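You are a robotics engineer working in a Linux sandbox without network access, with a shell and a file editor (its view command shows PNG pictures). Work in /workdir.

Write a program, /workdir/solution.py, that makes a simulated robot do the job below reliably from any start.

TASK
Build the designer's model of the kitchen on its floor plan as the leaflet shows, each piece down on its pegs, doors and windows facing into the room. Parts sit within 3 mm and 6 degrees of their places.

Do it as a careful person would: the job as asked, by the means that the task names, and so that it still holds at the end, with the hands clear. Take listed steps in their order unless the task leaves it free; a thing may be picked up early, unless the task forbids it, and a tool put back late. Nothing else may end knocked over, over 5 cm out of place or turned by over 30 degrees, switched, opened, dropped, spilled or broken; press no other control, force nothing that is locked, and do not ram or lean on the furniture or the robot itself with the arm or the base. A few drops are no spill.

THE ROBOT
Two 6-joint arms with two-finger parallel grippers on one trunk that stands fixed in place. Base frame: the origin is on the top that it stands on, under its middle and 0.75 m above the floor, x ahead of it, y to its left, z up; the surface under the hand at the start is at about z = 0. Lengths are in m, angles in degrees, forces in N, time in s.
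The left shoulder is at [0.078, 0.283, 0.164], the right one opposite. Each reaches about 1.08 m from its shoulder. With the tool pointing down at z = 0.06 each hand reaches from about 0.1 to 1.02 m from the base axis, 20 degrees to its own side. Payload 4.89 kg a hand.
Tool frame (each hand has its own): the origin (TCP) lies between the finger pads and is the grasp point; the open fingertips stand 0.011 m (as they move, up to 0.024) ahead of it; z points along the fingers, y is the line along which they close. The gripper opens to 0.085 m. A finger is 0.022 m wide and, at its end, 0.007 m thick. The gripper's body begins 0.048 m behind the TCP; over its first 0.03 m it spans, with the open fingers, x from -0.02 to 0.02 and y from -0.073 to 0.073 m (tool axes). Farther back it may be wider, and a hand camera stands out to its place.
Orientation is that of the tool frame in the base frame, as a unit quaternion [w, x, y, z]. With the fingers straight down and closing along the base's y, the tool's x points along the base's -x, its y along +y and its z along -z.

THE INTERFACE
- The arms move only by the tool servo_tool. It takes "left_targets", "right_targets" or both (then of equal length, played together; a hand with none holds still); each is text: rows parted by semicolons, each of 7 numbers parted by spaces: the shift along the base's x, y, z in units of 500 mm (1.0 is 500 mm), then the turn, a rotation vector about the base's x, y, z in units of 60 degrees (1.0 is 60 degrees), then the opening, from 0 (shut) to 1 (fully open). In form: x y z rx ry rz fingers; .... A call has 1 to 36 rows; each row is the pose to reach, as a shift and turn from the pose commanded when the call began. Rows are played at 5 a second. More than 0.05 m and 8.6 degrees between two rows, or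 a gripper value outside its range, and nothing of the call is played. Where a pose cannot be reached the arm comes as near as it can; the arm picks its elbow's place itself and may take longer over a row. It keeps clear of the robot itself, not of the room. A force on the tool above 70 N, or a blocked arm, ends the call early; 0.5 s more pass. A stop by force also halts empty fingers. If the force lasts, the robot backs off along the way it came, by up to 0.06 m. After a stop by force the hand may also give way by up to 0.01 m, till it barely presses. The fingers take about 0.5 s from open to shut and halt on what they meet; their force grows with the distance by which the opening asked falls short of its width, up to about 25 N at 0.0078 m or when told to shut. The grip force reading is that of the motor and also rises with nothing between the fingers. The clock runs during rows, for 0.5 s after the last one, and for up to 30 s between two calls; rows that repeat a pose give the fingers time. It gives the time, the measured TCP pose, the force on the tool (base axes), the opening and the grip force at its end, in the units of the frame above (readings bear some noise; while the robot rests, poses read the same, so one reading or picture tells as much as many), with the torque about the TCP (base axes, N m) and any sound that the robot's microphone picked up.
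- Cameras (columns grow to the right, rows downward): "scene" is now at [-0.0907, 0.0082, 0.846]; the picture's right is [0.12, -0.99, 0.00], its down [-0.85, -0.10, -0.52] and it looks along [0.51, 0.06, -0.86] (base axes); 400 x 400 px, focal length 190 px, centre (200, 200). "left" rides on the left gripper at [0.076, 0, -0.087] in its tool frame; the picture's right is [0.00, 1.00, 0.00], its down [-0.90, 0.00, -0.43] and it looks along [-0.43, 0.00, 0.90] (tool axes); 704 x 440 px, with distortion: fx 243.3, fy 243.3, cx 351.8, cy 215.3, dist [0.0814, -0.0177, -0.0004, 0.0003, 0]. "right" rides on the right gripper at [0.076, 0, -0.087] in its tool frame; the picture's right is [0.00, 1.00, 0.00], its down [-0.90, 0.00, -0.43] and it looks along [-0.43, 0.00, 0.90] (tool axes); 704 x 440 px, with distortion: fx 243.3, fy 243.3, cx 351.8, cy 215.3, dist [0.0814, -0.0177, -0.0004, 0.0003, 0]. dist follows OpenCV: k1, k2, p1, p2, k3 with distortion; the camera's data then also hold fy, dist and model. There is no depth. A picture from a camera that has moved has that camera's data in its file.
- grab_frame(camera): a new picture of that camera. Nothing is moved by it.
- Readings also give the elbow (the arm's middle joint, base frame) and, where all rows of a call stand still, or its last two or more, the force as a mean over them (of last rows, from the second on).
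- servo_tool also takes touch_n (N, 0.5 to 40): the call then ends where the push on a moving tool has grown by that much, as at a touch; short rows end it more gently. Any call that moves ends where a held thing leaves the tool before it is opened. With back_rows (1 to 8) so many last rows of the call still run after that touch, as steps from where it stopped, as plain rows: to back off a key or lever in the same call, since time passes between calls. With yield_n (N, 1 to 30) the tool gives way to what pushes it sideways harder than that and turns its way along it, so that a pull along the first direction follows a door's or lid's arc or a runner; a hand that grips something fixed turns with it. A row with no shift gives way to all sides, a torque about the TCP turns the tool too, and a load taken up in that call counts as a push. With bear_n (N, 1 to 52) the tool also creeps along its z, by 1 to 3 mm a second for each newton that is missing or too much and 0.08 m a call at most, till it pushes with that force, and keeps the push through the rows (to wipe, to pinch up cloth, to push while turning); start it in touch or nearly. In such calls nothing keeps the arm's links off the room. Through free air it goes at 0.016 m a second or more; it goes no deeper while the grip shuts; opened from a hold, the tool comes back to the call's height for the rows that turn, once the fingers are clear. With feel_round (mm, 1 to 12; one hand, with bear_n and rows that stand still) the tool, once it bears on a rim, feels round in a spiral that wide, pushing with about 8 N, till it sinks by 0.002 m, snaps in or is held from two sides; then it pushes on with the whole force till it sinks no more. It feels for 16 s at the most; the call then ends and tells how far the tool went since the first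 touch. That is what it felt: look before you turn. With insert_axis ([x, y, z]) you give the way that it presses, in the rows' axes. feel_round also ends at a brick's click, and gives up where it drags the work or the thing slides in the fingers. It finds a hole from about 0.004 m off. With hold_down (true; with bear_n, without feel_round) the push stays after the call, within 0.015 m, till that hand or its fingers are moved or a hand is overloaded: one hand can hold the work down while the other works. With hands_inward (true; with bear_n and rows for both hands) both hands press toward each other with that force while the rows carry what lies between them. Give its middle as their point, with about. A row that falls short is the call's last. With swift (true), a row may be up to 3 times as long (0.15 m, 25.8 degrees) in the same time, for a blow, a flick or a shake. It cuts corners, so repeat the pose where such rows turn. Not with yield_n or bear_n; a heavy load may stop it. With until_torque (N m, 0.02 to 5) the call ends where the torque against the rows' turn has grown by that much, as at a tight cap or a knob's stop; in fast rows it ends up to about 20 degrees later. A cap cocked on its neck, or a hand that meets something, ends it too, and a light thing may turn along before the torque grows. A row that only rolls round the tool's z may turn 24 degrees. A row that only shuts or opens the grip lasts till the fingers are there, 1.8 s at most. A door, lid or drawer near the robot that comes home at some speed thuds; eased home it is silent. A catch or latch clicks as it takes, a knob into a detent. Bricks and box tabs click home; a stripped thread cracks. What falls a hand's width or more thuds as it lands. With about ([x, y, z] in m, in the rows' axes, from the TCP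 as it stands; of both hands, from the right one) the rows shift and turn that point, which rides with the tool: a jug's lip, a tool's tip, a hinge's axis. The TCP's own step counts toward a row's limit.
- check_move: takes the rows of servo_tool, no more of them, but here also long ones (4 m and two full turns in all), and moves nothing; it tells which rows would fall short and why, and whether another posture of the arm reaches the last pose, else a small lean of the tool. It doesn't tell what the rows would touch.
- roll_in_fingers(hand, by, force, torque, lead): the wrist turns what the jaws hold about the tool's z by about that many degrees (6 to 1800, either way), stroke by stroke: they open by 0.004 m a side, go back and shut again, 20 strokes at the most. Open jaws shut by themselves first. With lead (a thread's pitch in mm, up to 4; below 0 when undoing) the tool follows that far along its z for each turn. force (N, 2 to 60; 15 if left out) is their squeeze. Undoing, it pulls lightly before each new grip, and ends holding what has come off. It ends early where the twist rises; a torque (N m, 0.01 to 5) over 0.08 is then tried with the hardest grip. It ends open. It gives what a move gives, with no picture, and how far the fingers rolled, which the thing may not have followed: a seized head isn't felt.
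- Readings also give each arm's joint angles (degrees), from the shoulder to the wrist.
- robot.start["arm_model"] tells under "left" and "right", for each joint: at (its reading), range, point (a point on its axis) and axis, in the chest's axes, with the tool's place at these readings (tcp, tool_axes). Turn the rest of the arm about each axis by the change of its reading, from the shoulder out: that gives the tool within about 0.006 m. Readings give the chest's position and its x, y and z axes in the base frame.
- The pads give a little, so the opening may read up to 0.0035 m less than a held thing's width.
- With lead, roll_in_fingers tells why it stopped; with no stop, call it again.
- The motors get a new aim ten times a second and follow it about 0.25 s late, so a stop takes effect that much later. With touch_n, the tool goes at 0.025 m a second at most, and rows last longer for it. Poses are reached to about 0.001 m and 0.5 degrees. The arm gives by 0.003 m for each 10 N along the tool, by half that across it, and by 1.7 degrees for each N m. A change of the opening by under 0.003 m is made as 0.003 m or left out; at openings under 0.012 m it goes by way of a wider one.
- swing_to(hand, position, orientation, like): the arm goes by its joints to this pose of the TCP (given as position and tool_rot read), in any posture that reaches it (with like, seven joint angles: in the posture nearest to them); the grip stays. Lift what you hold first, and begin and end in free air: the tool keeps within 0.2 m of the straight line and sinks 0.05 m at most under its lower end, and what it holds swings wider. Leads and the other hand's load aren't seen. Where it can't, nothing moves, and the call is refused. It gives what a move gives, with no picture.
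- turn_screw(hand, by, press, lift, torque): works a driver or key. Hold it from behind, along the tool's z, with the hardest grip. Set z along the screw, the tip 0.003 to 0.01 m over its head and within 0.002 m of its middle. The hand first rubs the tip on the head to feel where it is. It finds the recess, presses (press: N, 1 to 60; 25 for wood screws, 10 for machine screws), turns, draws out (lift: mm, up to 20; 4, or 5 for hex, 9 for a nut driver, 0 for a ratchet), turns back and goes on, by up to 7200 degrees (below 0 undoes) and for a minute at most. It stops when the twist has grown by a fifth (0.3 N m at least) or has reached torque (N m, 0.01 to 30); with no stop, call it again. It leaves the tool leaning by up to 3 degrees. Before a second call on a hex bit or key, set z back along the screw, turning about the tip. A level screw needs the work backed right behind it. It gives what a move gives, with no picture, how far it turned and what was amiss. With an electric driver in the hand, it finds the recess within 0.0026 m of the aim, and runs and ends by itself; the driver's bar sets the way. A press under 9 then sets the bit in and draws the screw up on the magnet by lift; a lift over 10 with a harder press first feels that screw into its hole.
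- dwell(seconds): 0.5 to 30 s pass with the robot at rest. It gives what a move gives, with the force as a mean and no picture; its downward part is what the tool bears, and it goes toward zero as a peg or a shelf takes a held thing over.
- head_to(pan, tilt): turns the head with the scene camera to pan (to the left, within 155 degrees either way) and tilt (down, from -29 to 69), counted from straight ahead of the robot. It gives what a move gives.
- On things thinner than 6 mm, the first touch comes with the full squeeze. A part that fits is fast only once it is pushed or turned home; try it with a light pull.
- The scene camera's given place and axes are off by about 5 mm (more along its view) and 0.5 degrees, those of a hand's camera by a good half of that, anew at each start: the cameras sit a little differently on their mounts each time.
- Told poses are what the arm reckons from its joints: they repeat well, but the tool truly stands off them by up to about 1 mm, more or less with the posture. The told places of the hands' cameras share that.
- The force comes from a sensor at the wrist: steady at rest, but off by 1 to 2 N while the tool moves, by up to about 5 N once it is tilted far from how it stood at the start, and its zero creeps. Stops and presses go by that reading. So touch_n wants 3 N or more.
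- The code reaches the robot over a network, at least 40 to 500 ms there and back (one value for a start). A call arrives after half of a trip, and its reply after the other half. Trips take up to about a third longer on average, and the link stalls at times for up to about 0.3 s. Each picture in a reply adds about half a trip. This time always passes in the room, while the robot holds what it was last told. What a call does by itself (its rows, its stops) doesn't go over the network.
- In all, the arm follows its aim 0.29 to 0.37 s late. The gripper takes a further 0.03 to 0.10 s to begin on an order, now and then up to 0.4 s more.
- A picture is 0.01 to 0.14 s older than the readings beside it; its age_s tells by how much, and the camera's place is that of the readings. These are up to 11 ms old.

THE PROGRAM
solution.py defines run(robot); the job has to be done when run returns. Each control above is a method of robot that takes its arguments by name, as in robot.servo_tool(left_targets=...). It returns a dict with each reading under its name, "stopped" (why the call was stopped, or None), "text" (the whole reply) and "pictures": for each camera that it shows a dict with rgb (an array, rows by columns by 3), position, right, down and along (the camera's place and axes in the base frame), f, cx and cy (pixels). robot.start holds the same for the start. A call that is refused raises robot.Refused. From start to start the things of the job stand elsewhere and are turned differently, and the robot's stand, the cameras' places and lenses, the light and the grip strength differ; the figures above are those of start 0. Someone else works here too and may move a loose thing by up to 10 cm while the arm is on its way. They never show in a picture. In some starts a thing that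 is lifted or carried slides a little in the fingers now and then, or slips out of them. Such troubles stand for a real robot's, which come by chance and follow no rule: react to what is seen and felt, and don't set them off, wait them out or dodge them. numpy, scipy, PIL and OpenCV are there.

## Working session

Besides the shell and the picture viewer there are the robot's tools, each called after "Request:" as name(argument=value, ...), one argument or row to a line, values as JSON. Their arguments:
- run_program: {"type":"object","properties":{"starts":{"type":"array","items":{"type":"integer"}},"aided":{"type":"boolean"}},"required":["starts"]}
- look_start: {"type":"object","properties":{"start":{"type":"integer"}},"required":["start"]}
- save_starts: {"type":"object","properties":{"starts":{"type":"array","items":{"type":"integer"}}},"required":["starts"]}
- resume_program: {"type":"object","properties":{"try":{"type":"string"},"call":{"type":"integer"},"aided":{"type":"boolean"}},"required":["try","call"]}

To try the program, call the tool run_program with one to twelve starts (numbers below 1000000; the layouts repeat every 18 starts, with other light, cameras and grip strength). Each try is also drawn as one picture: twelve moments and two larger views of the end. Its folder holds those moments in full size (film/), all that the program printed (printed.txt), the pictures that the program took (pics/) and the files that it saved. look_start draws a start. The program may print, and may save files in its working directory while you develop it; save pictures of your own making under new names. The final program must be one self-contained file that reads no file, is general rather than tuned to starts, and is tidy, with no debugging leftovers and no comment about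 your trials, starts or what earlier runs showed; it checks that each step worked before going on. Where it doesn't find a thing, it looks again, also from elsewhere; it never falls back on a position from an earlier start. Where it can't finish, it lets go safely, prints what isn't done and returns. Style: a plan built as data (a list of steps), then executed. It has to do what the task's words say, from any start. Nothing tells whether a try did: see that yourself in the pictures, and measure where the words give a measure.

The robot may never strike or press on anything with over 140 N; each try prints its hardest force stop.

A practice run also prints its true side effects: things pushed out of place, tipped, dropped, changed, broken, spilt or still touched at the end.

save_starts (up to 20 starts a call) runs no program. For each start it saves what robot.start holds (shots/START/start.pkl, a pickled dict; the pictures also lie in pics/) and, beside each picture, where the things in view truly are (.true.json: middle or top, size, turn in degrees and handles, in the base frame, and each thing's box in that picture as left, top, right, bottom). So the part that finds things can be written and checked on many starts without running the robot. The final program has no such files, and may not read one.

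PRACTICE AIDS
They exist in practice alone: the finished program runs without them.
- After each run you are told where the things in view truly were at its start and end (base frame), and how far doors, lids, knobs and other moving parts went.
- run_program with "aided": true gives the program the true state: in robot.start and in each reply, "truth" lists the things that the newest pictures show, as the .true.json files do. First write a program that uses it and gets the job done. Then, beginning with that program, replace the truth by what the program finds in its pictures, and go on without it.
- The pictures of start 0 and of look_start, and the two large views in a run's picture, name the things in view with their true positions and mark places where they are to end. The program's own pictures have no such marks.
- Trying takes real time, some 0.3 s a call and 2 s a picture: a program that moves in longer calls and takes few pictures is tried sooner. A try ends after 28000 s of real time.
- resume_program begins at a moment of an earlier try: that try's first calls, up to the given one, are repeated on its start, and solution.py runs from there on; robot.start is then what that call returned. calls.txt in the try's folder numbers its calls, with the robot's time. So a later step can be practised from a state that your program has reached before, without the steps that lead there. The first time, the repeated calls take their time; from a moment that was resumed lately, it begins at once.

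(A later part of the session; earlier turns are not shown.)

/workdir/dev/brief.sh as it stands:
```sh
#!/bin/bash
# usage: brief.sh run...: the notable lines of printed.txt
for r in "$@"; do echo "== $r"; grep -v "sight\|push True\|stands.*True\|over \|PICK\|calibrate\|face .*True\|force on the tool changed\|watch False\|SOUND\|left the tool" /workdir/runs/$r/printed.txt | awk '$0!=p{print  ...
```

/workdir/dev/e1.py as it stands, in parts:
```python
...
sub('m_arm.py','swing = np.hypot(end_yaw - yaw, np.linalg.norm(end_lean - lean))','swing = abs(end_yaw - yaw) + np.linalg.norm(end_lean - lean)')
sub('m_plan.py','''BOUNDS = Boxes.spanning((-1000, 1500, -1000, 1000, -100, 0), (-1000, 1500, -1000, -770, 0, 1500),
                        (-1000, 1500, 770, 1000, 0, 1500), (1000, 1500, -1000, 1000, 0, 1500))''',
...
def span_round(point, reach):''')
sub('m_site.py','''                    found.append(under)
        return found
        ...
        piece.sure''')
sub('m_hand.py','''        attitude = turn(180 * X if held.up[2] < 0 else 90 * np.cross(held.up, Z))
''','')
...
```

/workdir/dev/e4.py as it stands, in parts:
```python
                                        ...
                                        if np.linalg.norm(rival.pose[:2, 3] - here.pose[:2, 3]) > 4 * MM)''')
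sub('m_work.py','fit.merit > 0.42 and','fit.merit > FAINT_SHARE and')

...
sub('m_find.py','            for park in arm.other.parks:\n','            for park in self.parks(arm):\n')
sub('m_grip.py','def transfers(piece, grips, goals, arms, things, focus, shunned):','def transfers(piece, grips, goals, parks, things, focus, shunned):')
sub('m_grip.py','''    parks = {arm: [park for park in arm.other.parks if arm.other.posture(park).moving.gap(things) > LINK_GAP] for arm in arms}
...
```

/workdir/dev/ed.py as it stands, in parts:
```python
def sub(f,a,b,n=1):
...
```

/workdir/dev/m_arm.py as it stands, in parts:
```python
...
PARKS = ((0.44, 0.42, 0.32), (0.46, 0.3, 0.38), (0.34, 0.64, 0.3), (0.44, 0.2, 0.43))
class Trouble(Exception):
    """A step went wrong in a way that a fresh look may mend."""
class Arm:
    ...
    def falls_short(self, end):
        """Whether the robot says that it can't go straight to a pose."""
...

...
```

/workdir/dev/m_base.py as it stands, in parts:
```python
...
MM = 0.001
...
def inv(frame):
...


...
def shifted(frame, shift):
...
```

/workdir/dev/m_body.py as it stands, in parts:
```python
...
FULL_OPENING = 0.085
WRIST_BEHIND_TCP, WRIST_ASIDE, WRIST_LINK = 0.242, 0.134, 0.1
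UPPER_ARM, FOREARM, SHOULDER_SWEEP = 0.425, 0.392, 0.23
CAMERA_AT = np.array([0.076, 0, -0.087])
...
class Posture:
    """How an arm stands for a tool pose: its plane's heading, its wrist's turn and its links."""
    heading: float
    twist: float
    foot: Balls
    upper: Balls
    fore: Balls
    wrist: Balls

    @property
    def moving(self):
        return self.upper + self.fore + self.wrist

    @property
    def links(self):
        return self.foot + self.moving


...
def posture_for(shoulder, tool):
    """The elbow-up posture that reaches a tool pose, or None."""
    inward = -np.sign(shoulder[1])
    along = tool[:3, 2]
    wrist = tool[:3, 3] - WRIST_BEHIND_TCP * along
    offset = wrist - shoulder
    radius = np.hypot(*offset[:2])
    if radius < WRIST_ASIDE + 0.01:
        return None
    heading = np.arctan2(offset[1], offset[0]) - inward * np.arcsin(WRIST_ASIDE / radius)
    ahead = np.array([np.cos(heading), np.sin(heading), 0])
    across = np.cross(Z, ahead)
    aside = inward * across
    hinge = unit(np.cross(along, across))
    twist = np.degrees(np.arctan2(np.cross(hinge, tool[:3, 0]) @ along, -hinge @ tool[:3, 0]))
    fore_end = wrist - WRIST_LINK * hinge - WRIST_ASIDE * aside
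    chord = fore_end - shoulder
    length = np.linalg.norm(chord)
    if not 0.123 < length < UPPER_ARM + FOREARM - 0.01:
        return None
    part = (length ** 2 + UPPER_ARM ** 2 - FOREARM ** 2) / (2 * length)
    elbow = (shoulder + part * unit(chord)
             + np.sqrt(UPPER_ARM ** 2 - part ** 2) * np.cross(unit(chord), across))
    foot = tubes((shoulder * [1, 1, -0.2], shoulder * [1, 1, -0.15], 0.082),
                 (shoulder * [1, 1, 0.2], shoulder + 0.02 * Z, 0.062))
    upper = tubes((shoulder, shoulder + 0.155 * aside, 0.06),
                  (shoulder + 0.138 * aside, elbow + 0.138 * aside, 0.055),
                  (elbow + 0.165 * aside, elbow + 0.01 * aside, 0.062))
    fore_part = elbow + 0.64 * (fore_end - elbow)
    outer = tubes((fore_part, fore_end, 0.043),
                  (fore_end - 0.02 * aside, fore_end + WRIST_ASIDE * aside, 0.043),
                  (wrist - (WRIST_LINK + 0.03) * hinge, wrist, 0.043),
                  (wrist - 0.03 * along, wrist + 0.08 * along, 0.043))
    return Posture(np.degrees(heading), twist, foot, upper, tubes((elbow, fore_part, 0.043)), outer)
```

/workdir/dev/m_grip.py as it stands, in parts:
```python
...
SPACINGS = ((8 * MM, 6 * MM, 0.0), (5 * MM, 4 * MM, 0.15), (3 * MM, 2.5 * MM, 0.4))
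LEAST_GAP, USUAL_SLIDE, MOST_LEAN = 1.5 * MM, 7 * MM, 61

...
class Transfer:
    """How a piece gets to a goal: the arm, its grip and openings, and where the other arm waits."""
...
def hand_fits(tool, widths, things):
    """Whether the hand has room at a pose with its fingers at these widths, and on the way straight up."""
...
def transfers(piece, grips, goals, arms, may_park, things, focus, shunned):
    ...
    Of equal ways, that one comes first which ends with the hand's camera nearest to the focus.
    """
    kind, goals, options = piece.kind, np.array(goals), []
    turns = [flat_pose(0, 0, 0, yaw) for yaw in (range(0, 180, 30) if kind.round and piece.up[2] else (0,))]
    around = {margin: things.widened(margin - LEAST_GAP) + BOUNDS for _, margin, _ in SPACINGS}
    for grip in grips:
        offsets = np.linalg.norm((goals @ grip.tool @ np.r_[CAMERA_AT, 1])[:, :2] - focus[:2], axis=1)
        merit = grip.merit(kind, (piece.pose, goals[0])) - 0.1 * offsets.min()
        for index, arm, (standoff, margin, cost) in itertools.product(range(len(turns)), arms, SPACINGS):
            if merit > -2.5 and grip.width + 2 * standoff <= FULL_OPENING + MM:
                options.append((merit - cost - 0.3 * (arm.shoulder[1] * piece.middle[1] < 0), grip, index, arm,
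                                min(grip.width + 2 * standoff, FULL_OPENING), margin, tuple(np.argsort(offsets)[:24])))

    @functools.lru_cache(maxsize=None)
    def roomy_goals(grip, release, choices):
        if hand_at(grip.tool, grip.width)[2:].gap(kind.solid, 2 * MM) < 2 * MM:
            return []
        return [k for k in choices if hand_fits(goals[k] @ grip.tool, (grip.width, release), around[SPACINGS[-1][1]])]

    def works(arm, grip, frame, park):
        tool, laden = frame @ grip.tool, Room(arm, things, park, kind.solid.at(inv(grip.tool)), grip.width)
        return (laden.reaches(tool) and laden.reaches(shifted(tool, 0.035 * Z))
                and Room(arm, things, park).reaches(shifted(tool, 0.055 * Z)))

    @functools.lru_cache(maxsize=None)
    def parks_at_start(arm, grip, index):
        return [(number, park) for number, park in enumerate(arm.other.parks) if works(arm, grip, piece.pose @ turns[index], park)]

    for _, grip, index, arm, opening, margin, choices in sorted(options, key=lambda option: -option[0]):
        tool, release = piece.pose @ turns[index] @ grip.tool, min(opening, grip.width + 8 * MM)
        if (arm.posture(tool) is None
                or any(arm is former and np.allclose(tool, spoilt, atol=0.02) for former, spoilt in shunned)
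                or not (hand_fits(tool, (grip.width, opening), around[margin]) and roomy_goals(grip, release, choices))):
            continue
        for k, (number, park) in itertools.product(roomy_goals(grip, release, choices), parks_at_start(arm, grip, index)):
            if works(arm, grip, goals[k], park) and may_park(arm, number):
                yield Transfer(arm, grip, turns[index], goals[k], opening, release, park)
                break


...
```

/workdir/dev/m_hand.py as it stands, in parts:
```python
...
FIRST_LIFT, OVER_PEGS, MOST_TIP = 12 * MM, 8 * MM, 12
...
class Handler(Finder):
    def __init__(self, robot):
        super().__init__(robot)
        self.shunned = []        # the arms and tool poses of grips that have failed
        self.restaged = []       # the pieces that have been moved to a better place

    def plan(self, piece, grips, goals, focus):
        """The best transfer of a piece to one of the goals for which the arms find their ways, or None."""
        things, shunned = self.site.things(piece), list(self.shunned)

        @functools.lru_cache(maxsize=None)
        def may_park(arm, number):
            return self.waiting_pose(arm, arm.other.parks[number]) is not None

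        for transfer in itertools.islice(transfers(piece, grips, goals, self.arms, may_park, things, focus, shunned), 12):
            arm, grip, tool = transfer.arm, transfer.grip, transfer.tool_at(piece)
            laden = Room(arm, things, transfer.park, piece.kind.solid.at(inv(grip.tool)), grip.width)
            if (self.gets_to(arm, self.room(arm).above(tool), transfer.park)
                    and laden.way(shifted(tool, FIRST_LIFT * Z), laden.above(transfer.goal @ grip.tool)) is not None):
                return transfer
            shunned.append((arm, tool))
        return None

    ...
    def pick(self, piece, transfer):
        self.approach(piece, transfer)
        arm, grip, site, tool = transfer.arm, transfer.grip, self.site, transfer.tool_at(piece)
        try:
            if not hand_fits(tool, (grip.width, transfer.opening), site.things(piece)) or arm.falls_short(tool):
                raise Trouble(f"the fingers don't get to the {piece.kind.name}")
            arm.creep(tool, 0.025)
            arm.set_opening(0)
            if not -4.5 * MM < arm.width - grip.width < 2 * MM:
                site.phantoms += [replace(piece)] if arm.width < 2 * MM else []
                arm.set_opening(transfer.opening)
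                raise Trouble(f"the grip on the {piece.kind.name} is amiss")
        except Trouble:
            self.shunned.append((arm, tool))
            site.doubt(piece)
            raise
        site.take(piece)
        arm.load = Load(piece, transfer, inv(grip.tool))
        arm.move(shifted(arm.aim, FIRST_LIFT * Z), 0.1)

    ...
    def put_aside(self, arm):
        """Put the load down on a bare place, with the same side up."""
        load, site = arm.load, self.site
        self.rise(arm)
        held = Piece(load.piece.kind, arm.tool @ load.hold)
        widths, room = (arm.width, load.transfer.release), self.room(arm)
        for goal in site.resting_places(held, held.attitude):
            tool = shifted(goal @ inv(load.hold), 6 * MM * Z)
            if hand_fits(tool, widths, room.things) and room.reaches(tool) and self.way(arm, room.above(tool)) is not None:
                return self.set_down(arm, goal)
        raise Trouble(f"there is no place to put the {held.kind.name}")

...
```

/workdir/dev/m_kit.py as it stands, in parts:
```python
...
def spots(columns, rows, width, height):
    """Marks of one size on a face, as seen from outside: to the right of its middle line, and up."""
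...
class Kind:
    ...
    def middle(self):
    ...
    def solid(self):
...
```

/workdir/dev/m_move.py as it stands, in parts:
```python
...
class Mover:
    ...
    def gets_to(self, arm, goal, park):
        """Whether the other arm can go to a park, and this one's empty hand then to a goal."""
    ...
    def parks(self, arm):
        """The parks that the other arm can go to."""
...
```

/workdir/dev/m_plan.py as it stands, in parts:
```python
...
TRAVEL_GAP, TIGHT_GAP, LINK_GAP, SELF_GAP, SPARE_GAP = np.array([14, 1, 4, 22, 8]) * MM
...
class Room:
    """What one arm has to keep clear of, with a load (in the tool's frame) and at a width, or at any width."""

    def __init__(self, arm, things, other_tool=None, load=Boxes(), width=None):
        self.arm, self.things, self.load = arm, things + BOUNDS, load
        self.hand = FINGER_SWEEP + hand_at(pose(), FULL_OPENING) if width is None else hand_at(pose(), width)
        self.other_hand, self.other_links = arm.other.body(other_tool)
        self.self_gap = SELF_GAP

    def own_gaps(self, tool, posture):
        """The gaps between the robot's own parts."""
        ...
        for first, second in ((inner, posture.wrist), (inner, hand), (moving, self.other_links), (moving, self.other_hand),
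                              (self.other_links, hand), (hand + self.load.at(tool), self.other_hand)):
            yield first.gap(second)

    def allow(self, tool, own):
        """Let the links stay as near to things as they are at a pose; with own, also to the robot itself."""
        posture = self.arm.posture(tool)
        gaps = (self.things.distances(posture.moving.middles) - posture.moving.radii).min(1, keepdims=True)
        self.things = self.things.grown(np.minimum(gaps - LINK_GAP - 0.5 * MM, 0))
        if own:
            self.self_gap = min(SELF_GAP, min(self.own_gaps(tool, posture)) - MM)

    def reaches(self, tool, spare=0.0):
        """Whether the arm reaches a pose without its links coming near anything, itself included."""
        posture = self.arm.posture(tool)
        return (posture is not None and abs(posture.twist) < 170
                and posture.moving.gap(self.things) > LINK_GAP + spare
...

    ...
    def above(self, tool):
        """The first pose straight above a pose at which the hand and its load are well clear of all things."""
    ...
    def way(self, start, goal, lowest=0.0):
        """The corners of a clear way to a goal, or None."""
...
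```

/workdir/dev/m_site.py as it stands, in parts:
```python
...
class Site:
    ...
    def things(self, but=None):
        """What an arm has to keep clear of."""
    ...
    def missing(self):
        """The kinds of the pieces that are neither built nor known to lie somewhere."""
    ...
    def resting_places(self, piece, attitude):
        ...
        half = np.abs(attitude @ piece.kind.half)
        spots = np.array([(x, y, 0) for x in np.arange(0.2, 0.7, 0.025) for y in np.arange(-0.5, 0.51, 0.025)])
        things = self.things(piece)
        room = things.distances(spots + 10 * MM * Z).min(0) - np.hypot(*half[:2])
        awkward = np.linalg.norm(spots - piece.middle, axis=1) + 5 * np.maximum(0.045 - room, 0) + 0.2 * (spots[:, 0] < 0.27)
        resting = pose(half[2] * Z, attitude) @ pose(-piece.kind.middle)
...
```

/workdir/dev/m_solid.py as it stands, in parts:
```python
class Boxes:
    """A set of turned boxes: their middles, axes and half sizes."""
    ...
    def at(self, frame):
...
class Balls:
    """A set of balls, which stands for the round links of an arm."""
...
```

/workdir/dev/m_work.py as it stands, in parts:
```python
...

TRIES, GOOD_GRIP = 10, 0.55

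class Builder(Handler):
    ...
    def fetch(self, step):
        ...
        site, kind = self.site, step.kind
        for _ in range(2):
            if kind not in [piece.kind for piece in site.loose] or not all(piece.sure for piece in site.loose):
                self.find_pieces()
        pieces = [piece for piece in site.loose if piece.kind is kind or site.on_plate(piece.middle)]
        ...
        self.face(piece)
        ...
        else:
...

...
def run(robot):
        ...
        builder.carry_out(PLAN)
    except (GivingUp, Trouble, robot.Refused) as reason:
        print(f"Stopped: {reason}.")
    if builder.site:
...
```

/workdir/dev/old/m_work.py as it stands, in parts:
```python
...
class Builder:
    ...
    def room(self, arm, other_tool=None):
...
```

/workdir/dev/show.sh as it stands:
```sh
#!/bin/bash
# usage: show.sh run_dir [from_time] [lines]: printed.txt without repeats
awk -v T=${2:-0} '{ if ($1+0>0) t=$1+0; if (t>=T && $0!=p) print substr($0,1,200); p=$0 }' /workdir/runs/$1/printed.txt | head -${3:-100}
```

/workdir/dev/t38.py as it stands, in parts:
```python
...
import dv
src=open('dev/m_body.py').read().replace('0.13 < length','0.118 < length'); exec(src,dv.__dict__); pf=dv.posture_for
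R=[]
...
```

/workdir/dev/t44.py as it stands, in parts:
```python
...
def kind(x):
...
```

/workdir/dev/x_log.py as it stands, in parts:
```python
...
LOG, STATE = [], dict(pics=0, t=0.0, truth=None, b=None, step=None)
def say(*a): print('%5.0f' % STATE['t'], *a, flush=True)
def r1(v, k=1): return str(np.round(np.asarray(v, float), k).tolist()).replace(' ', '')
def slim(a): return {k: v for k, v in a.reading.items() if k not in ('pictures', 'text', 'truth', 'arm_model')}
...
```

```bash
cd /workdir/dev; cat ed.py; mkdir -p old/v020; cp m_*.py x_log.py old/v020/; python - <<'E'
from ed import sub
sub('m_body.py','''    """How an arm stands for a tool pose: its plane's heading, its wrist's turn and its links."""
    heading: float
    twist: float
''','''    """How an arm stands for a tool pose: its plane's heading, its wrist's turn, its spare reach and its links."""
    heading: float
    twist: float
    slack: float
''')
sub('m_body.py','''    if radius < WRIST_ASIDE + 0.01:
        return None
    heading = np.arctan2(offset[1], offset[0]) - inward * np.arcsin(WRIST_ASIDE / radius)
''','''    heading = np.arctan2(offset[1], offset[0]) - inward * np.arcsin(WRIST_ASIDE / max(radius, WRIST_ASIDE))
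''')
sub('m_body.py','''    if not 0.123 < length < UPPER_ARM + FOREARM - 0.01:
        return None
    part = (length ** 2 + UPPER_ARM ** 2 - FOREARM ** 2) / (2 * length)
''','''    slack = min(radius - WRIST_ASIDE, length - FOLDED_ARM, UPPER_ARM + FOREARM - length)
    if slack < -0.01:
        return None
    part = min((length ** 2 + UPPER_ARM ** 2 - FOREARM ** 2) / (2 * length), UPPER_ARM)
''')
sub('m_body.py','''Posture(np.degrees(heading), twist, foot,''','''Posture(np.degrees(heading), twist, slack, foot,''')
sub('m_body.py','''UPPER_ARM, FOREARM, SHOULDER_SWEEP = 0.425, 0.392, 0.23''','''UPPER_ARM, FOREARM, FOLDED_ARM, SHOULDER_SWEEP = 0.425, 0.392, 0.113, 0.23''')
sub('m_body.py','''that reaches a tool pose, or None."""''','''that reaches a tool pose, or nearly does; else None."""''')
sub('m_plan.py','''    def __init__(self, arm, things, other_tool=None, load=Boxes(), width=None):''','''    def __init__(self, arm, things, other_tool=None, load=Boxes(), width=None, self_gap=SELF_GAP):''')
sub('m_plan.py','''        self.self_gap = SELF_GAP

''','''        self.bases = Balls(np.array([(*each.shoulder[:2], 0.036) for each in (arm, arm.other)]), np.full(2, 0.08))
        self.self_gap, self.slack = self_gap, 0.01

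''')
sub('m_plan.py','''(self.other_links, hand), (hand''','''(self.other_links + self.bases, hand), (hand''')
sub('m_plan.py','''        """Let the links stay as near to things as they are at a pose; with own, also to the robot itself."""
        posture = self.arm.posture(tool)
''','''        """Let the arm stay as stretched and as near to things as it is at a pose; with own, also to the robot itself."""
        posture = self.arm.posture(tool)
        self.slack = min(self.slack, posture.slack - MM)
''')
sub('m_plan.py','''min(SELF_GAP, min(self.own_gaps''','''min(self.self_gap, min(self.own_gaps''')
sub('m_plan.py','''(posture is not None and abs(posture.twist) < 170''','''(posture is not None and posture.slack > self.slack and abs(posture.twist) < 170''')
sub('m_grip.py','''LEAST_GAP, USUAL''','''# How far the hand keeps from the robot itself, which may refuse the smaller gaps, and the cost of that.
SELF_GAPS = ((33 * MM, 0.0), (SELF_GAP, 0.45), (12 * MM, 1.5))
LEAST_GAP, USUAL''')
sub('m_grip.py','''        for index, arm, (standoff, margin, cost) in itertools.product(range(len(turns)), arms, SPACINGS):
            if merit > -2.5 and grip.width + 2 * standoff <= FULL_OPENING + MM:
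                options.append((merit - cost - 0.3 * (arm.shoulder[1] * piece.middle[1] < 0), grip, index, arm,
                                min(grip.width + 2 * standoff, FULL_OPENING), margin, tuple(np.argsort(offsets)[:24])))
''','''        choices = tuple(np.argsort(offsets)[:24])
        for index, arm, (standoff, margin, cost), (self_gap, risk) in itertools.product(range(len(turns)), arms, SPACINGS, SELF_GAPS):
            if merit > -2.5 and grip.width + 2 * standoff <= FULL_OPENING + MM:
                options.append((merit - cost - risk - 0.3 * (arm.shoulder[1] * piece.middle[1] < 0), grip, index, arm,
                                min(grip.width + 2 * standoff, FULL_OPENING), margin, self_gap, choices))
''')
sub('m_grip.py','''    def works(arm, grip, frame, park):
        tool, laden = frame @ grip.tool, Room(arm, things, park, kind.solid.at(inv(grip.tool)), grip.width)
        return (laden.reaches(tool) and laden.reaches(shifted(tool, 0.035 * Z))
                and Room(arm, things, park).reaches(shifted(tool, 0.055 * Z)))

    @functools.lru_cache(maxsize=None)
    def parks_at_start(arm, grip, index):
        return [(number, park) for number, park in enumerate(arm.other.parks) if works(arm, grip, piece.pose @ turns[index], park)]

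    for _, grip, index, arm, opening, margin, choices in sorted(options, key=lambda option: -option[0]):
        tool, release = piece.pose @ turns[index] @ grip.tool, min(opening, grip.width + 8 * MM)
        if (arm.posture(tool) is None
                or any(arm is former and np.allclose(tool, spoilt, atol=0.02) for former, spoilt in shunned)
                or not (hand_fits(tool, (grip.width, opening), around[margin]) and roomy_goals(grip, release, choices))):
            continue
        for k, (number, park) in itertools.product(roomy_goals(grip, release, choices), parks_at_start(arm, grip, index)):
            if works(arm, grip, goals[k], park) and may_park(arm, number):
                yield Transfer(arm, grip, turns[index], goals[k], opening, release, park)
                break
''','''    def own_gap(arm, grip, frame, opening, number):
        """The robot's least gap to itself where it grips the piece at a pose; zero if it doesn't get there."""
        park, tool = arm.other.parks[number], frame @ grip.tool
        laden = Room(arm, things, park, kind.solid.at(inv(grip.tool)), opening, 0)
        if (laden.reaches(tool) and laden.reaches(shifted(tool, 0.035 * Z))
                and Room(arm, things, park).reaches(shifted(tool, 0.055 * Z))):
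            return min(gap for at in (tool, shifted(tool, 0.035 * Z)) for gap in laden.own_gaps(at, arm.posture(at)))
        return 0.0

    @functools.lru_cache(maxsize=None)
    def gaps_at_start(arm, grip, index, opening, margin):
        frame = piece.pose @ turns[index]
        if arm.posture(frame @ grip.tool) is None or not hand_fits(frame @ grip.tool, (grip.width, opening), around[margin]):
            return []
        return [own_gap(arm, grip, frame, opening, number) for number in range(len(PARKS))]

    @functools.lru_cache(maxsize=None)
    def gap_at_goal(arm, grip, k, release, number):
        return own_gap(arm, grip, goals[k], release, number)

    for _, grip, index, arm, opening, margin, self_gap, choices in sorted(options, key=lambda option: -option[0]):
        tool, release = piece.pose @ turns[index] @ grip.tool, min(opening, grip.width + 8 * MM)
        if any(arm is former and np.allclose(tool, spoilt, atol=reach) for former, spoilt, reach in shunned):
            continue
        numbers = [number for number, gap in enumerate(gaps_at_start(arm, grip, index, opening, margin)) if gap > self_gap]
        for k, number in itertools.product(roomy_goals(grip, release, choices) if numbers else (), numbers):
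            if gap_at_goal(arm, grip, k, release, number) > max(self_gap, SELF_GAP) and may_park(arm, number):
                yield Transfer(arm, grip, turns[index], goals[k], opening, release, arm.other.parks[number])
                break
''')
sub('m_hand.py','''        self.shunned = []        # the arms and tool poses of grips that have failed''','''        self.shunned = []        # the grips that have failed: the arm, the tool's pose and how far to keep from it''')
sub('m_hand.py','''            if (self.gets_to(arm, self.room(arm).above(tool), transfer.park)
                    and laden.way(shifted(tool, FIRST_LIFT * Z), laden.above(transfer.goal @ grip.tool)) is not None):
                return transfer
            shunned.append((arm, tool))
''','''            laden.allow(shifted(tool, FIRST_LIFT * Z), True)
            if (self.gets_to(arm, self.room(arm).above(tool), transfer.park)
                    and laden.way(shifted(tool, FIRST_LIFT * Z), laden.above(transfer.goal @ grip.tool)) is not None):
                return transfer
            shunned.append((arm, tool, 0.02))
''')
sub('m_hand.py','''        try:
            if not hand_fits(tool, (grip.width, transfer.opening), site.things(piece)) or arm.falls_short(tool):
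                raise Trouble(f"the fingers don't get to the {piece.kind.name}")
            arm.creep''','''        if not hand_fits(tool, (grip.width, transfer.opening), site.things(piece)) or arm.falls_short(tool):
            self.shunned.append((arm, tool, 7 * MM))
            raise Trouble(f"the fingers don't get to the {piece.kind.name}")
        try:
            arm.creep''')
sub('m_hand.py','''            self.shunned.append((arm, tool))
            site.doubt''','''            self.shunned.append((arm, tool, 0.02))
            site.doubt''')
sub('m_hand.py','''and room.reaches(tool) and self.way''','''and room.reaches(tool, SPARE_GAP) and self.way''')
sub('m_site.py','''np.arange(0.2, 0.7, 0.025)''','''np.arange(0.275, 0.7, 0.025)''')
sub('m_site.py',''' + 0.2 * (spots[:, 0] < 0.27)''','')
sub('m_work.py','TRIES, GOOD_GRIP = 10,','TRIES, GOOD_GRIP = 14,')
E
cat dry.py; cat dryall.sh; cat dv.py
```

```text
def sub(f,a,b,n=1):
    f='/workdir/dev/'+f; s=open(f).read(); assert s.count(a)>=1,(f,a); assert n==0 or s.count(a)==n,(s.count(a),a); open(f,'w').write(s.replace(a,b))
from t8 import *
import t24, traceback, copy
KD={st.kind.name:st.kind for st in PLAN}
def layout(s):
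    P=[Piece(KD[p.kind.name],p.pose,faced=True) for p in t24.pieces_of(s)]
    if s==2: P.append(Piece(PANTRY,flat_pose(0.253,0.151,0.0335,-173)@pose((0,0,0),turn(90*Y))@pose(-PANTRY.middle),tumbled=True))
    if s==5: P.append(Piece(PANTRY,flat_pose(0.355,-0.577,0,30)))
    if s==11: P.append(Piece(CROWN,flat_pose(-0.04,-0.299,0,-22)))
    if s==14: P.append(Piece(COUNTER,[flat_pose(*t['centre'][:2],0,t['yaw']) for k,t in truth(survey(s)).items() if 'counter' in k[0]][0]))
    if s==16:
        p=[q for q in P if q.kind is PATIO_WALL][0].pose; P.append(Piece(WINDOW_WALL,p@pose((0.05,0,0))))
    return P
class Fake:
    class Refused(Exception): pass
    def __init__(s):
        s.start=pickle.load(open('shots/0/start.pkl','rb')); s.r=dict(s.start); s.t=0; s.shut={}
    def servo_tool(s,left_targets=None,right_targets=None,**o):
        side='left' if left_targets else 'right'; rows=np.array([r.split() for r in (left_targets or right_targets).split(';')],float)
        assert len(rows)<=36
        d=np.diff(np.vstack([np.zeros(6),rows[:,:6]]),axis=0); assert np.linalg.norm(d[:,:3],axis=1).max()<=0.1
        R=Rotation.from_rotvec(np.radians(60*np.vstack([np.zeros(3),rows[:,3:6]]))); assert np.degrees((R[1:]*R[:-1].inv()).magnitude()).max()<8.6
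        T=tool_of(s.r,side); T=pose(T[:3,3]+rows[-1,:3]*0.5,turn(rows[-1,3:6]*60)@T[:3,:3]); q=Rotation.from_matrix(T[:3,:3]).as_quat()
        s.r=dict(s.r); s.r[side+'_position']=T[:3,3]; s.r[side+'_tool_rot']=[q[3],*q[:3]]; s.r[side+'_width']=max(rows[-1,6]*0.085,s.shut.get(side,0) if rows[-1,6]==0 else 0)
        s.t+=len(rows)/5+0.8; return s.r
class Dummy: pass
def look(self):
    v=Dummy(); v.eye=apply(self.tool,CAMERA_AT); v.camera=None; self.robot.t+=0.5; return v
Arm.look=look
Site.note=lambda s,v:None
Site.register=lambda s,*a:np.eye(4)
Arm.falls_short=lambda s,e:False
Load.fit=lambda s,v,tool,o:Fit(tool@s.hold,None,np.zeros(99,int),np.ones(99,bool),np.zeros(99,int))
class Dry(Builder):
    def survey(self):
        s=self.s; self.site=site=Site(CAL[s]['F'],CAL[s]['B'],[]); site.loose=layout(s)
        for p in site.loose: p.sure=p.faced=True
        for a in self.arms: a.move(survey_poses(a)[1][-1])
    def face(self,p): p.faced=True
    def examine(self,p): p.sure=True
    def sight_load(self,arm,w): return arm.load.fit([],arm.tool,None).pose
    def stands(self,a,s): return True
    def push(self,a,h): a.move(h); return True
    def watch(self,arm,g,e):
        r=super().watch(arm,g,e); k=arm.load.piece.kind; n=g[:3,:3]@arm.load.across
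        ray=e[-1]-apply(g,k.middle) if r else Z
        if not r and k.half.max()>0.02: print('   watch',k.name,r,'broadside %.2f dist %.2f'%(abs(unit(ray)@n),np.linalg.norm(ray)),flush=True)
        return r
    def set_down(self,a,g):
        print('   set down',a.load.piece.kind.name,g[:3,3].round(2)); super().set_down(a,g)
    def pick(self,p,t):
        self.robot.shut[t.arm.side]=t.grip.width; g=t.grip
        lean=lambda f:np.degrees(np.arccos(np.clip(-(f@g.tool)[2,2],-1,1)))
        m=g.merit(p.kind,(p.pose,t.goal))
        if VERB or m<0.55 and p.kind is not HUTCH_WALL: print('  ',p.kind.name,t.arm.side,'w%.0f o%.0f'%(g.width/MM,t.opening/MM),'contact',(g.contact/MM).round(),'sh %.2f'%g.shallow,'lean %.0f %.0f'%(lean(p.pose),lean(t.goal)),'merit %.2f'%m,'park',[k for k,q in enumerate(t.arm.other.parks) if q is t.park],'shun',len(self.shunned),flush=True)
        super().pick(p,t)
import dv; dv.TRIES=5
VERB='-v' in sys.argv
if __name__=='__main__':
  for s in [int(a) for a in sys.argv[1:] if a!='-v']:
    rb=Fake(); b=Dry(rb); b.s=s; t0=time.time(); print('layout',s,flush=True)
    try:
        b.survey()
        b.carry_out(PLAN); b.finish()
    except (GivingUp,Trouble) as e: print('  FAILED',e)
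    print('  cpu',round(time.time()-t0),'robot',round(rb.t),flush=True)
cd /workdir
timeout 1500 python dev/dry.py 0 1 2 3 4 5 6 7 8 > /tmp/d0.txt 2>&1 &
timeout 1500 python dev/dry.py 9 10 11 12 13 14 15 16 17 > /tmp/d1.txt 2>&1; wait
cat /tmp/d0.txt /tmp/d1.txt | tr -s ' ' | cut -c1-150
import sys,pickle,glob,time,os
sys.path.insert(0,'/workdir/dev')
from util import sheet,gam,Image
MODS=[m for m in ['base','solid','body','view','kit','floor','face','detect','arm','plan','grip','site','move','find','hand','work'] if os.path.exists(f'/workdir/dev/m_{m}.py')]
exec(compile(''.join(open(f'/workdir/dev/m_{m}.py').read() for m in MODS),'sol','exec'),globals())
SH={'left':np.array([0.06,0.42,0.164]),'right':np.array([0.06,-0.42,0.164])}
def tool_of(r,side):
    q=r[side+'_tool_rot']; return pose(r[side+'_position'],Rotation.from_quat([*q[1:],q[0]]).as_matrix())
def survey(s): return pickle.load(open(f'/workdir/runs/{"007" if s<9 else "008"}_start{s}/survey.pkl','rb'))
def mkview(x,mount=np.zeros(6)):
    r=x['r'];side=x['side'];other='left' if side=='right' else 'right'
    cov=[hand_at(tool_of(r,side),r[side+'_width'])[:-2].grown(0.001),hand_at(tool_of(r,other),r[other+'_width'])]+[posture_for(SH[k],tool_of(r,k)).links for k in SH]
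    v=View(x['pic'],mount,cov); v.side=side; return v
def truth(o):
    d={}
    for x in o:
        for t in x['truth'] or []: d[(t['name'].replace('model ',''),tuple(t['centre']))]=t
    return d
def draw(v,pts,col=(255,0,0),im=None,sc=2):
    if im is None: im=cv2.resize(v.rgb.astype(np.uint8),None,fx=sc,fy=sc,interpolation=cv2.INTER_CUBIC)
    for p in v.project(pts): 
        q=np.round((p+0.5)*sc-0.5).astype(int)
        if 0<=q[0]<im.shape[1] and 0<=q[1]<im.shape[0]: im[q[1]:q[1]+1+(sc>2),q[0]:q[0]+1+(sc>2)]=col
    return im
```

```bash
cd /workdir; N=12 dev/brief.sh 020_start5 020_start11 020_start2 | cut -c1-110; cd dev; python - <<'E'
from ed import sub
sub('m_work.py','''            if kind not in [piece.kind for piece in site.loose] or not all(piece.sure for piece in site.loose):
''','''            if (kind not in [piece.kind for piece in site.loose] or not all(piece.sure for piece in site.loose)
                    or site.missing() and not site.built):
''')
sub('m_work.py','''    except (GivingUp, Trouble, robot.Refused) as reason:
''','''    except Exception as reason:
''')
sub('x_log.py','''def say(*a): print('%5.0f' % STATE['t'], *a, flush=True)
''','''import builtins
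TRACE = open('trace.txt', 'w')
def say(*a): builtins.print('%5.0f' % STATE['t'], *a, flush=True, file=TRACE)
def print(*a):
    builtins.print(*a); say(*a)
    if a[0].startswith('Stopped'): say(traceback.format_exc(-4))
''')
E
cd ..; ls runs/007_start0; bash dev/dryall.sh
```

```text
== 020_start5
  100 survey [0.36,-0.049] -85.3 missing ['pantry'] []
  149   set down [0.2,-0.27,0.0]
Trouble: the right arm fell short.
  164   set down [0.28,-0.35,0.0]
  201 examine drawer chest True 0.93 -> 0.90 [0.27,-0.35,0.02] true-est [-0.7,0.2,0.0] 0
  213 detect [0.05,0.49,-0.57,-0.13] missing ['pantry'] [('sink ', 82, '[0.472,0.234,0.02]', '[0.0,0.0,1.0]'),
  243 detect [0.05,0.49,-0.57,-0.13] missing ['pantry'] [('sink ', 82, '[0.472,0.234,0.02]', '[0.0,0.0,1.0]'),
  243 detect [-0.2,0.8,-0.66,0.66] missing [] [('drawe', 89, '[0.275,-0.35,0.025]', '[0.0,0.0,1.0]'), ('pantr'
  806   set down [0.35,-0.37,0.0]
  854 examine crown molding True 0.85 -> 0.79 [0.35,-0.38,0.01] true-est [0.3,-0.3,0.0] 0
 1132   push False [-0.3,0.5,0.0] 0.5 [-0.2,0.2,1.0] 0.2 [0.0,3.3,3.8] 1.1
 1142   push False [-0.2,-0.3,0.8] 0.4 [0.0,0.9,2.6] 1.0 [-1.0,2.6,5.7] 1.4
== 020_start11
   97 survey [0.263,-0.071] -92.6 missing ['crown molding'] []
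  458   set down [0.32,-0.42,0.0]
  493 examine pantry True 0.94 -> 0.90 [0.32,-0.42,0.06] true-est [-0.9,-0.1,0.5] -0
  507 detect [0.1,0.54,-0.64,-0.2] missing ['crown molding'] [('micro', 89, '[0.247,-0.419,0.008]', '[0.0,0.0,
  531 examine crown molding False 0.61 -> 0.47 [0.48,-0.34,0.01] true-est [-515.7,45.2,-0.0] -122
  548 examine crown molding False 0.60 -> 0.24 [0.23,-0.21,0.04] true-est [-271.2,-91.9,-34.7] -27
  570 examine crown molding False 0.59 -> 0.47 [0.46,-0.34,0.01] true-est [-498.9,44.0,-0.0] -106
  594 detect [0.1,0.54,-0.64,-0.2] missing ['crown molding'] [('micro', 92, '[0.247,-0.419,0.008]', '[0.0,0.0,
  632 examine crown molding False 0.56 -> 0.53 [0.28,-0.21,0.04] true-est [-318.2,-84.5,-30.8] -20
  632 detect [-0.2,0.8,-0.66,0.66] missing [] [('pantr', 91, '[0.325,-0.425,0.062]', '[0.0,0.0,1.0]'), ('crown
 1210   set down [0.55,0.28,0.0]
 1249 examine island top True 0.92 -> 0.88 [0.55,0.27,0.0] true-est [-0.7,0.1,0.0] -0
== 020_start2
  105 survey [0.35,0.058] -94.1 missing ['pantry'] []
  158   set down [0.67,-0.35,0.0]
  193 examine drawer chest True 0.94 -> 0.91 [0.68,-0.35,0.02] true-est [0.8,0.6,0.0] -0
  206 detect [0.46,0.9,-0.57,-0.13] missing ['pantry'] [('sink ', 87, '[0.448,0.41,0.005]', '[0.0,0.0,1.0]'), 
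  234 detect [0.46,0.9,-0.57,-0.13] missing ['pantry'] [('sink ', 87, '[0.448,0.41,0.005]', '[0.0,0.0,1.0]'), 
  234 detect [-0.2,0.8,-0.66,0.66] missing ['pantry'] [('sink ', 87, '[0.448,0.41,0.005]', '[0.0,0.0,1.0]'), (
  272 detect [-0.07,0.37,-0.37,0.07] missing ['pantry'] [('sink ', 87, '[0.448,0.41,0.005]', '[0.0,0.0,1.0]'),
  293 examine pantry False 0.60 -> 0.55 [0.26,0.05,0.04] true-est [-12.5,105.8,-5.0] 101
  306 examine pantry False 0.60 -> 0.44 [0.22,-0.01,0.09] true-est [36.2,165.8,-54.4] 95
  316 examine pantry True 0.59 -> 0.78 [0.23,-0.01,0.04] true-est [18.0,159.3,-2.3] 11
Trouble: the pantry isn't where it was.
  352 examine pantry False 0.55 -> 0.00 [0.23,-0.01,0.04] true-est [19.3,158.7,-1.9] 12
calls.txt
film.png
printed.txt
solution.py
survey.pkl
Still running in the background as job /tmp/bash_jobs.1000/9d2a584cd64e (pid 2398).
```

```bash
cd /workdir; sed -i 's/printed.txt/trace.txt/g' dev/brief.sh dev/show.sh; cat /tmp/d0.txt /tmp/d1.txt | tr -s ' ' | cut -c1-150
```

```text
layout 0
 crown molding left w33 o49 contact [12. 0. 8.] sh 0.19 lean 12 12 merit 0.44 park [3] shun 0
 set down crown molding [ 0.3 -0.32 0. ]
 cpu 390 robot 1200
layout 1
 crown molding right w33 o49 contact [-37. 0. 9.] sh 0.68 lean 33 33 merit -0.87 park [0] shun 0
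layout 9
 pedal bin right w16 o32 contact [ 0. -1. 15.] sh 0.14 lean 33 33 merit 0.52 park [0] shun 0
 set down pedal bin [ 0.4 -0.27 0. ]
 cpu 495 robot 1185
layout 10
 knee wall right w20 o30 contact [-0. 0. 54.] sh 0.64 lean 0 0 merit 0.36 park [0] shun 0
```

```bash
cd /workdir; kill -- -$(cat /tmp/bash_jobs.1000/9d2a584cd64e/pid); pkill -f dry.py; cat /tmp/d0.txt /tmp/d1.txt | tr -s ' ' | cut -c1-150; nproc; uptime; python -c "
import time,numpy as np
t=time.time(); s=0
for i in range(5000000): s+=i
print(time.time()-t)"; timeout 500 python -m cProfile -o /tmp/p.prof dev/dry.py 6; python -c "
import pstats; pstats.Stats('/tmp/p.prof').sort_stats('cumtime').print_stats(28)" | tail -32 | cut -c1-130
```

```text
layout 0
 crown molding left w33 o49 contact [12. 0. 8.] sh 0.19 lean 12 12 merit 0.44 park [3] shun 0
 set down crown molding [ 0.3 -0.32 0. ]
 cpu 390 robot 1200
layout 1
 crown molding right w33 o49 contact [-37. 0. 9.] sh 0.68 lean 33 33 merit -0.87 park [0] shun 0
 set down crown molding [ 0.28 -0.27 0. ]
 cpu 471 robot 1219
layout 2
 pantry left w33 o49 contact [-7. 0. 68.] sh 0.28 lean 33 57 merit -0.09 park [0] shun 0
 set down pantry [0.35 0.28 0. ]
 island top right w55 o71 contact [ 0. -12. 7.] sh 0.33 lean 12 12 merit 0.28 park [3] shun 0
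layout 9
 pedal bin right w16 o32 contact [ 0. -1. 15.] sh 0.14 lean 33 33 merit 0.52 park [0] shun 0
 set down pedal bin [ 0.4 -0.27 0. ]
 cpu 495 robot 1185
layout 10
 knee wall right w20 o30 contact [-0. 0. 54.] sh 0.64 lean 0 0 merit 0.36 park [0] shun 0
 set down knee wall [ 0.38 -0.32 0. ]
 cpu 446 robot 1195
layout 11
 drawer chest right w33 o49 contact [ 2. 0. 39.] sh 0.10 lean 33 33 merit 0.54 park [0] shun 0
2
 05:57:41 up 27 min,  0 users,  load average: 2.08, 2.02, 1.52
0.5907683372497559
layout 6
   crown molding right w33 o49 contact [-62.   0.   8.] sh 0.19 lean 12 12 merit -0.24 park [0] shun 0Traceback (most recent call last):
  File "<string>", line 2, in <module>
    import pstats; pstats.Stats('/tmp/p.prof').sort_stats('cumtime').print_stats(28)
                   ~~~~~~~~~~~~^^^^^^^^^^^^^^^
    self.init(arg)
    ~~~~~~~~~^^^^^
    self.load_stats(arg)
    ~~~~~~~~~~~~~~~^^^^^
    with open(arg, 'rb') as f:
         ~~~~^^^^^^^^^^^
FileNotFoundError: [Errno 2] No such file or directory: '/tmp/p.prof'
```

```bash
cd /workdir; cat > dev/prof.py <<'E'
import cProfile,pstats,signal,sys,runpy
def stop(*a): raise KeyboardInterrupt
signal.signal(signal.SIGALRM,stop); signal.alarm(int(sys.argv[1])); sys.argv=sys.argv[2:]; sys.path.insert(0,'/workdir/dev')
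p=cProfile.Profile()
try: p.runcall(runpy.run_path,sys.argv[0],run_name='__main__')
except KeyboardInterrupt: pass
pstats.Stats(p).strip_dirs().sort_stats('cumtime').print_stats('sol',26)
E
python dev/prof.py 150 dev/dry.py 6 -v | cut -c1-130; env | grep -i thread
```

```text
layout 6
   drawer chest right w33 o49 contact [-0.  0. 35.] sh 0.03 lean 0 0 merit 0.97 park [0] shun 0
   fridge left w50 o66 contact [ 0. -0. 83.] sh 0.03 lean 0 0 merit 0.97 park [0] shun 0
   beadboard niche right w18 o34 contact [-0.  0. 18.] sh 0.10 lean 0 0 merit 0.90 park [0] shun 0
   fridge cupboard left w50 o66 contact [ 0. -0. 17.] sh 0.00 lean 0 0 merit 1.00 park [0] shun 0
   pantry right w33 o49 contact [ -0.   0. 112.] sh 0.06 lean 0 0 merit 0.94 park [0] shun 0
   china cupboard right w22 o38 contact [-0.  0. 32.] sh 0.02 lean 0 0 merit 0.98 park [0] shun 0
   pantry right w33 o49 contact [ -0.   0. 110.] sh 0.03 lean 0 0 merit 0.97 park [0] shun 0
   crown molding right w33 o49 contact [-62.   0.   8.] sh 0.19 lean 12 12 merit -0.24 park [0] shun 0
   set down crown molding [ 0.28 -0.3   0.  ]
   crown molding right w33 o49 contact [-2.  0.  8.] sh 0.19 lean 12 12 merit 0.71 park [0] shun 0
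   knee wall right w20 o30 contact [-0.  0. 43.] sh 0.03 lean 0 0 merit 0.97 park [0] shun 0
   island base left w48 o64 contact [ 0.  0. 28.] sh 0.02 lean 0 0 merit 0.98 park [0] shun 0
   sink unit left w32 o48 contact [ 0.  0. 26.] sh 0.02 lean 0 0 merit 0.98 park [0] shun 0
   balustrade right w12 o28 contact [-0.  0. 47.] sh 0.03 lean 0 0 merit 0.97 park [0] shun 0
   island top right w55 o71 contact [ 0. -0.  6.] sh 0.04 lean 0 0 merit 0.96 park [1] shun 0
   sink counter left w34 o50 contact [0. 0. 6.] sh 0.04 lean 0 0 merit 0.96 park [0] shun 0
         84616529 function calls (84442846 primitive calls) in 149.800 seconds

   Ordered by: cumulative time
   List reduced from 2402 to 208 due to restriction <'sol'>
   List reduced from 208 to 26 due to restriction <26>

   ncalls  tottime  percall  cumtime  percall filename:lineno(function)
        1    0.000    0.000  148.750  148.750 sol:2355(carry_out)
       16    0.001    0.000  148.742    9.296 sol:2343(advance)
       16    0.001    0.000  109.869    6.867 sol:2262(fetch)
       17    0.002    0.000   78.938    4.643 sol:2256(plan_step)
       18    0.173    0.010   76.017    4.223 sol:2030(plan)
       35    6.565    0.188   63.276    1.808 sol:1461(transfers)
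    78728    0.242    0.000   55.252    0.001 sol:1122(posture)
    78728    7.907    0.000   55.010    0.001 sol:238(posture_for)
    24719    0.323    0.000   45.196    0.002 sol:1249(reaches)
      152    0.009    0.000   41.781    0.275 sol:1313(way)
      676    0.067    0.000   39.907    0.059 sol:1263(passable)
       14    0.002    0.000   38.658    2.761 sol:2314(place)
       14    0.002    0.000   38.301    2.736 sol:2144(seat)
     3214    0.123    0.000   36.898    0.011 sol:1493(gaps_at_start)
      118    0.004    0.000   35.761    0.303 sol:1756(way)
       14    0.002    0.000   34.253    2.447 sol:2095(watch)
    12864    0.125    0.000   31.636    0.002 sol:1257(clear)
    11980    0.048    0.000   29.292    0.002 sol:1267(<genexpr>)
    11148    0.165    0.000   29.107    0.003 sol:1484(own_gap)
      152    0.011    0.000   26.063    0.171 sol:1278(plain_way)
       14    0.741    0.053   22.316    1.594 sol:1329(vantages)
       15    5.117    0.341   20.589    1.373 sol:1399(grips_for)
   310928    2.306    0.000   19.923    0.000 sol:232(tubes)
        1    0.000    0.000   19.519   19.519 sol:2209(restage)
   123243    0.299    0.000   18.674    0.000 sol:1233(own_gaps)
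   121100    3.370    0.000   18.385    0.000 sol:149(gap)
```

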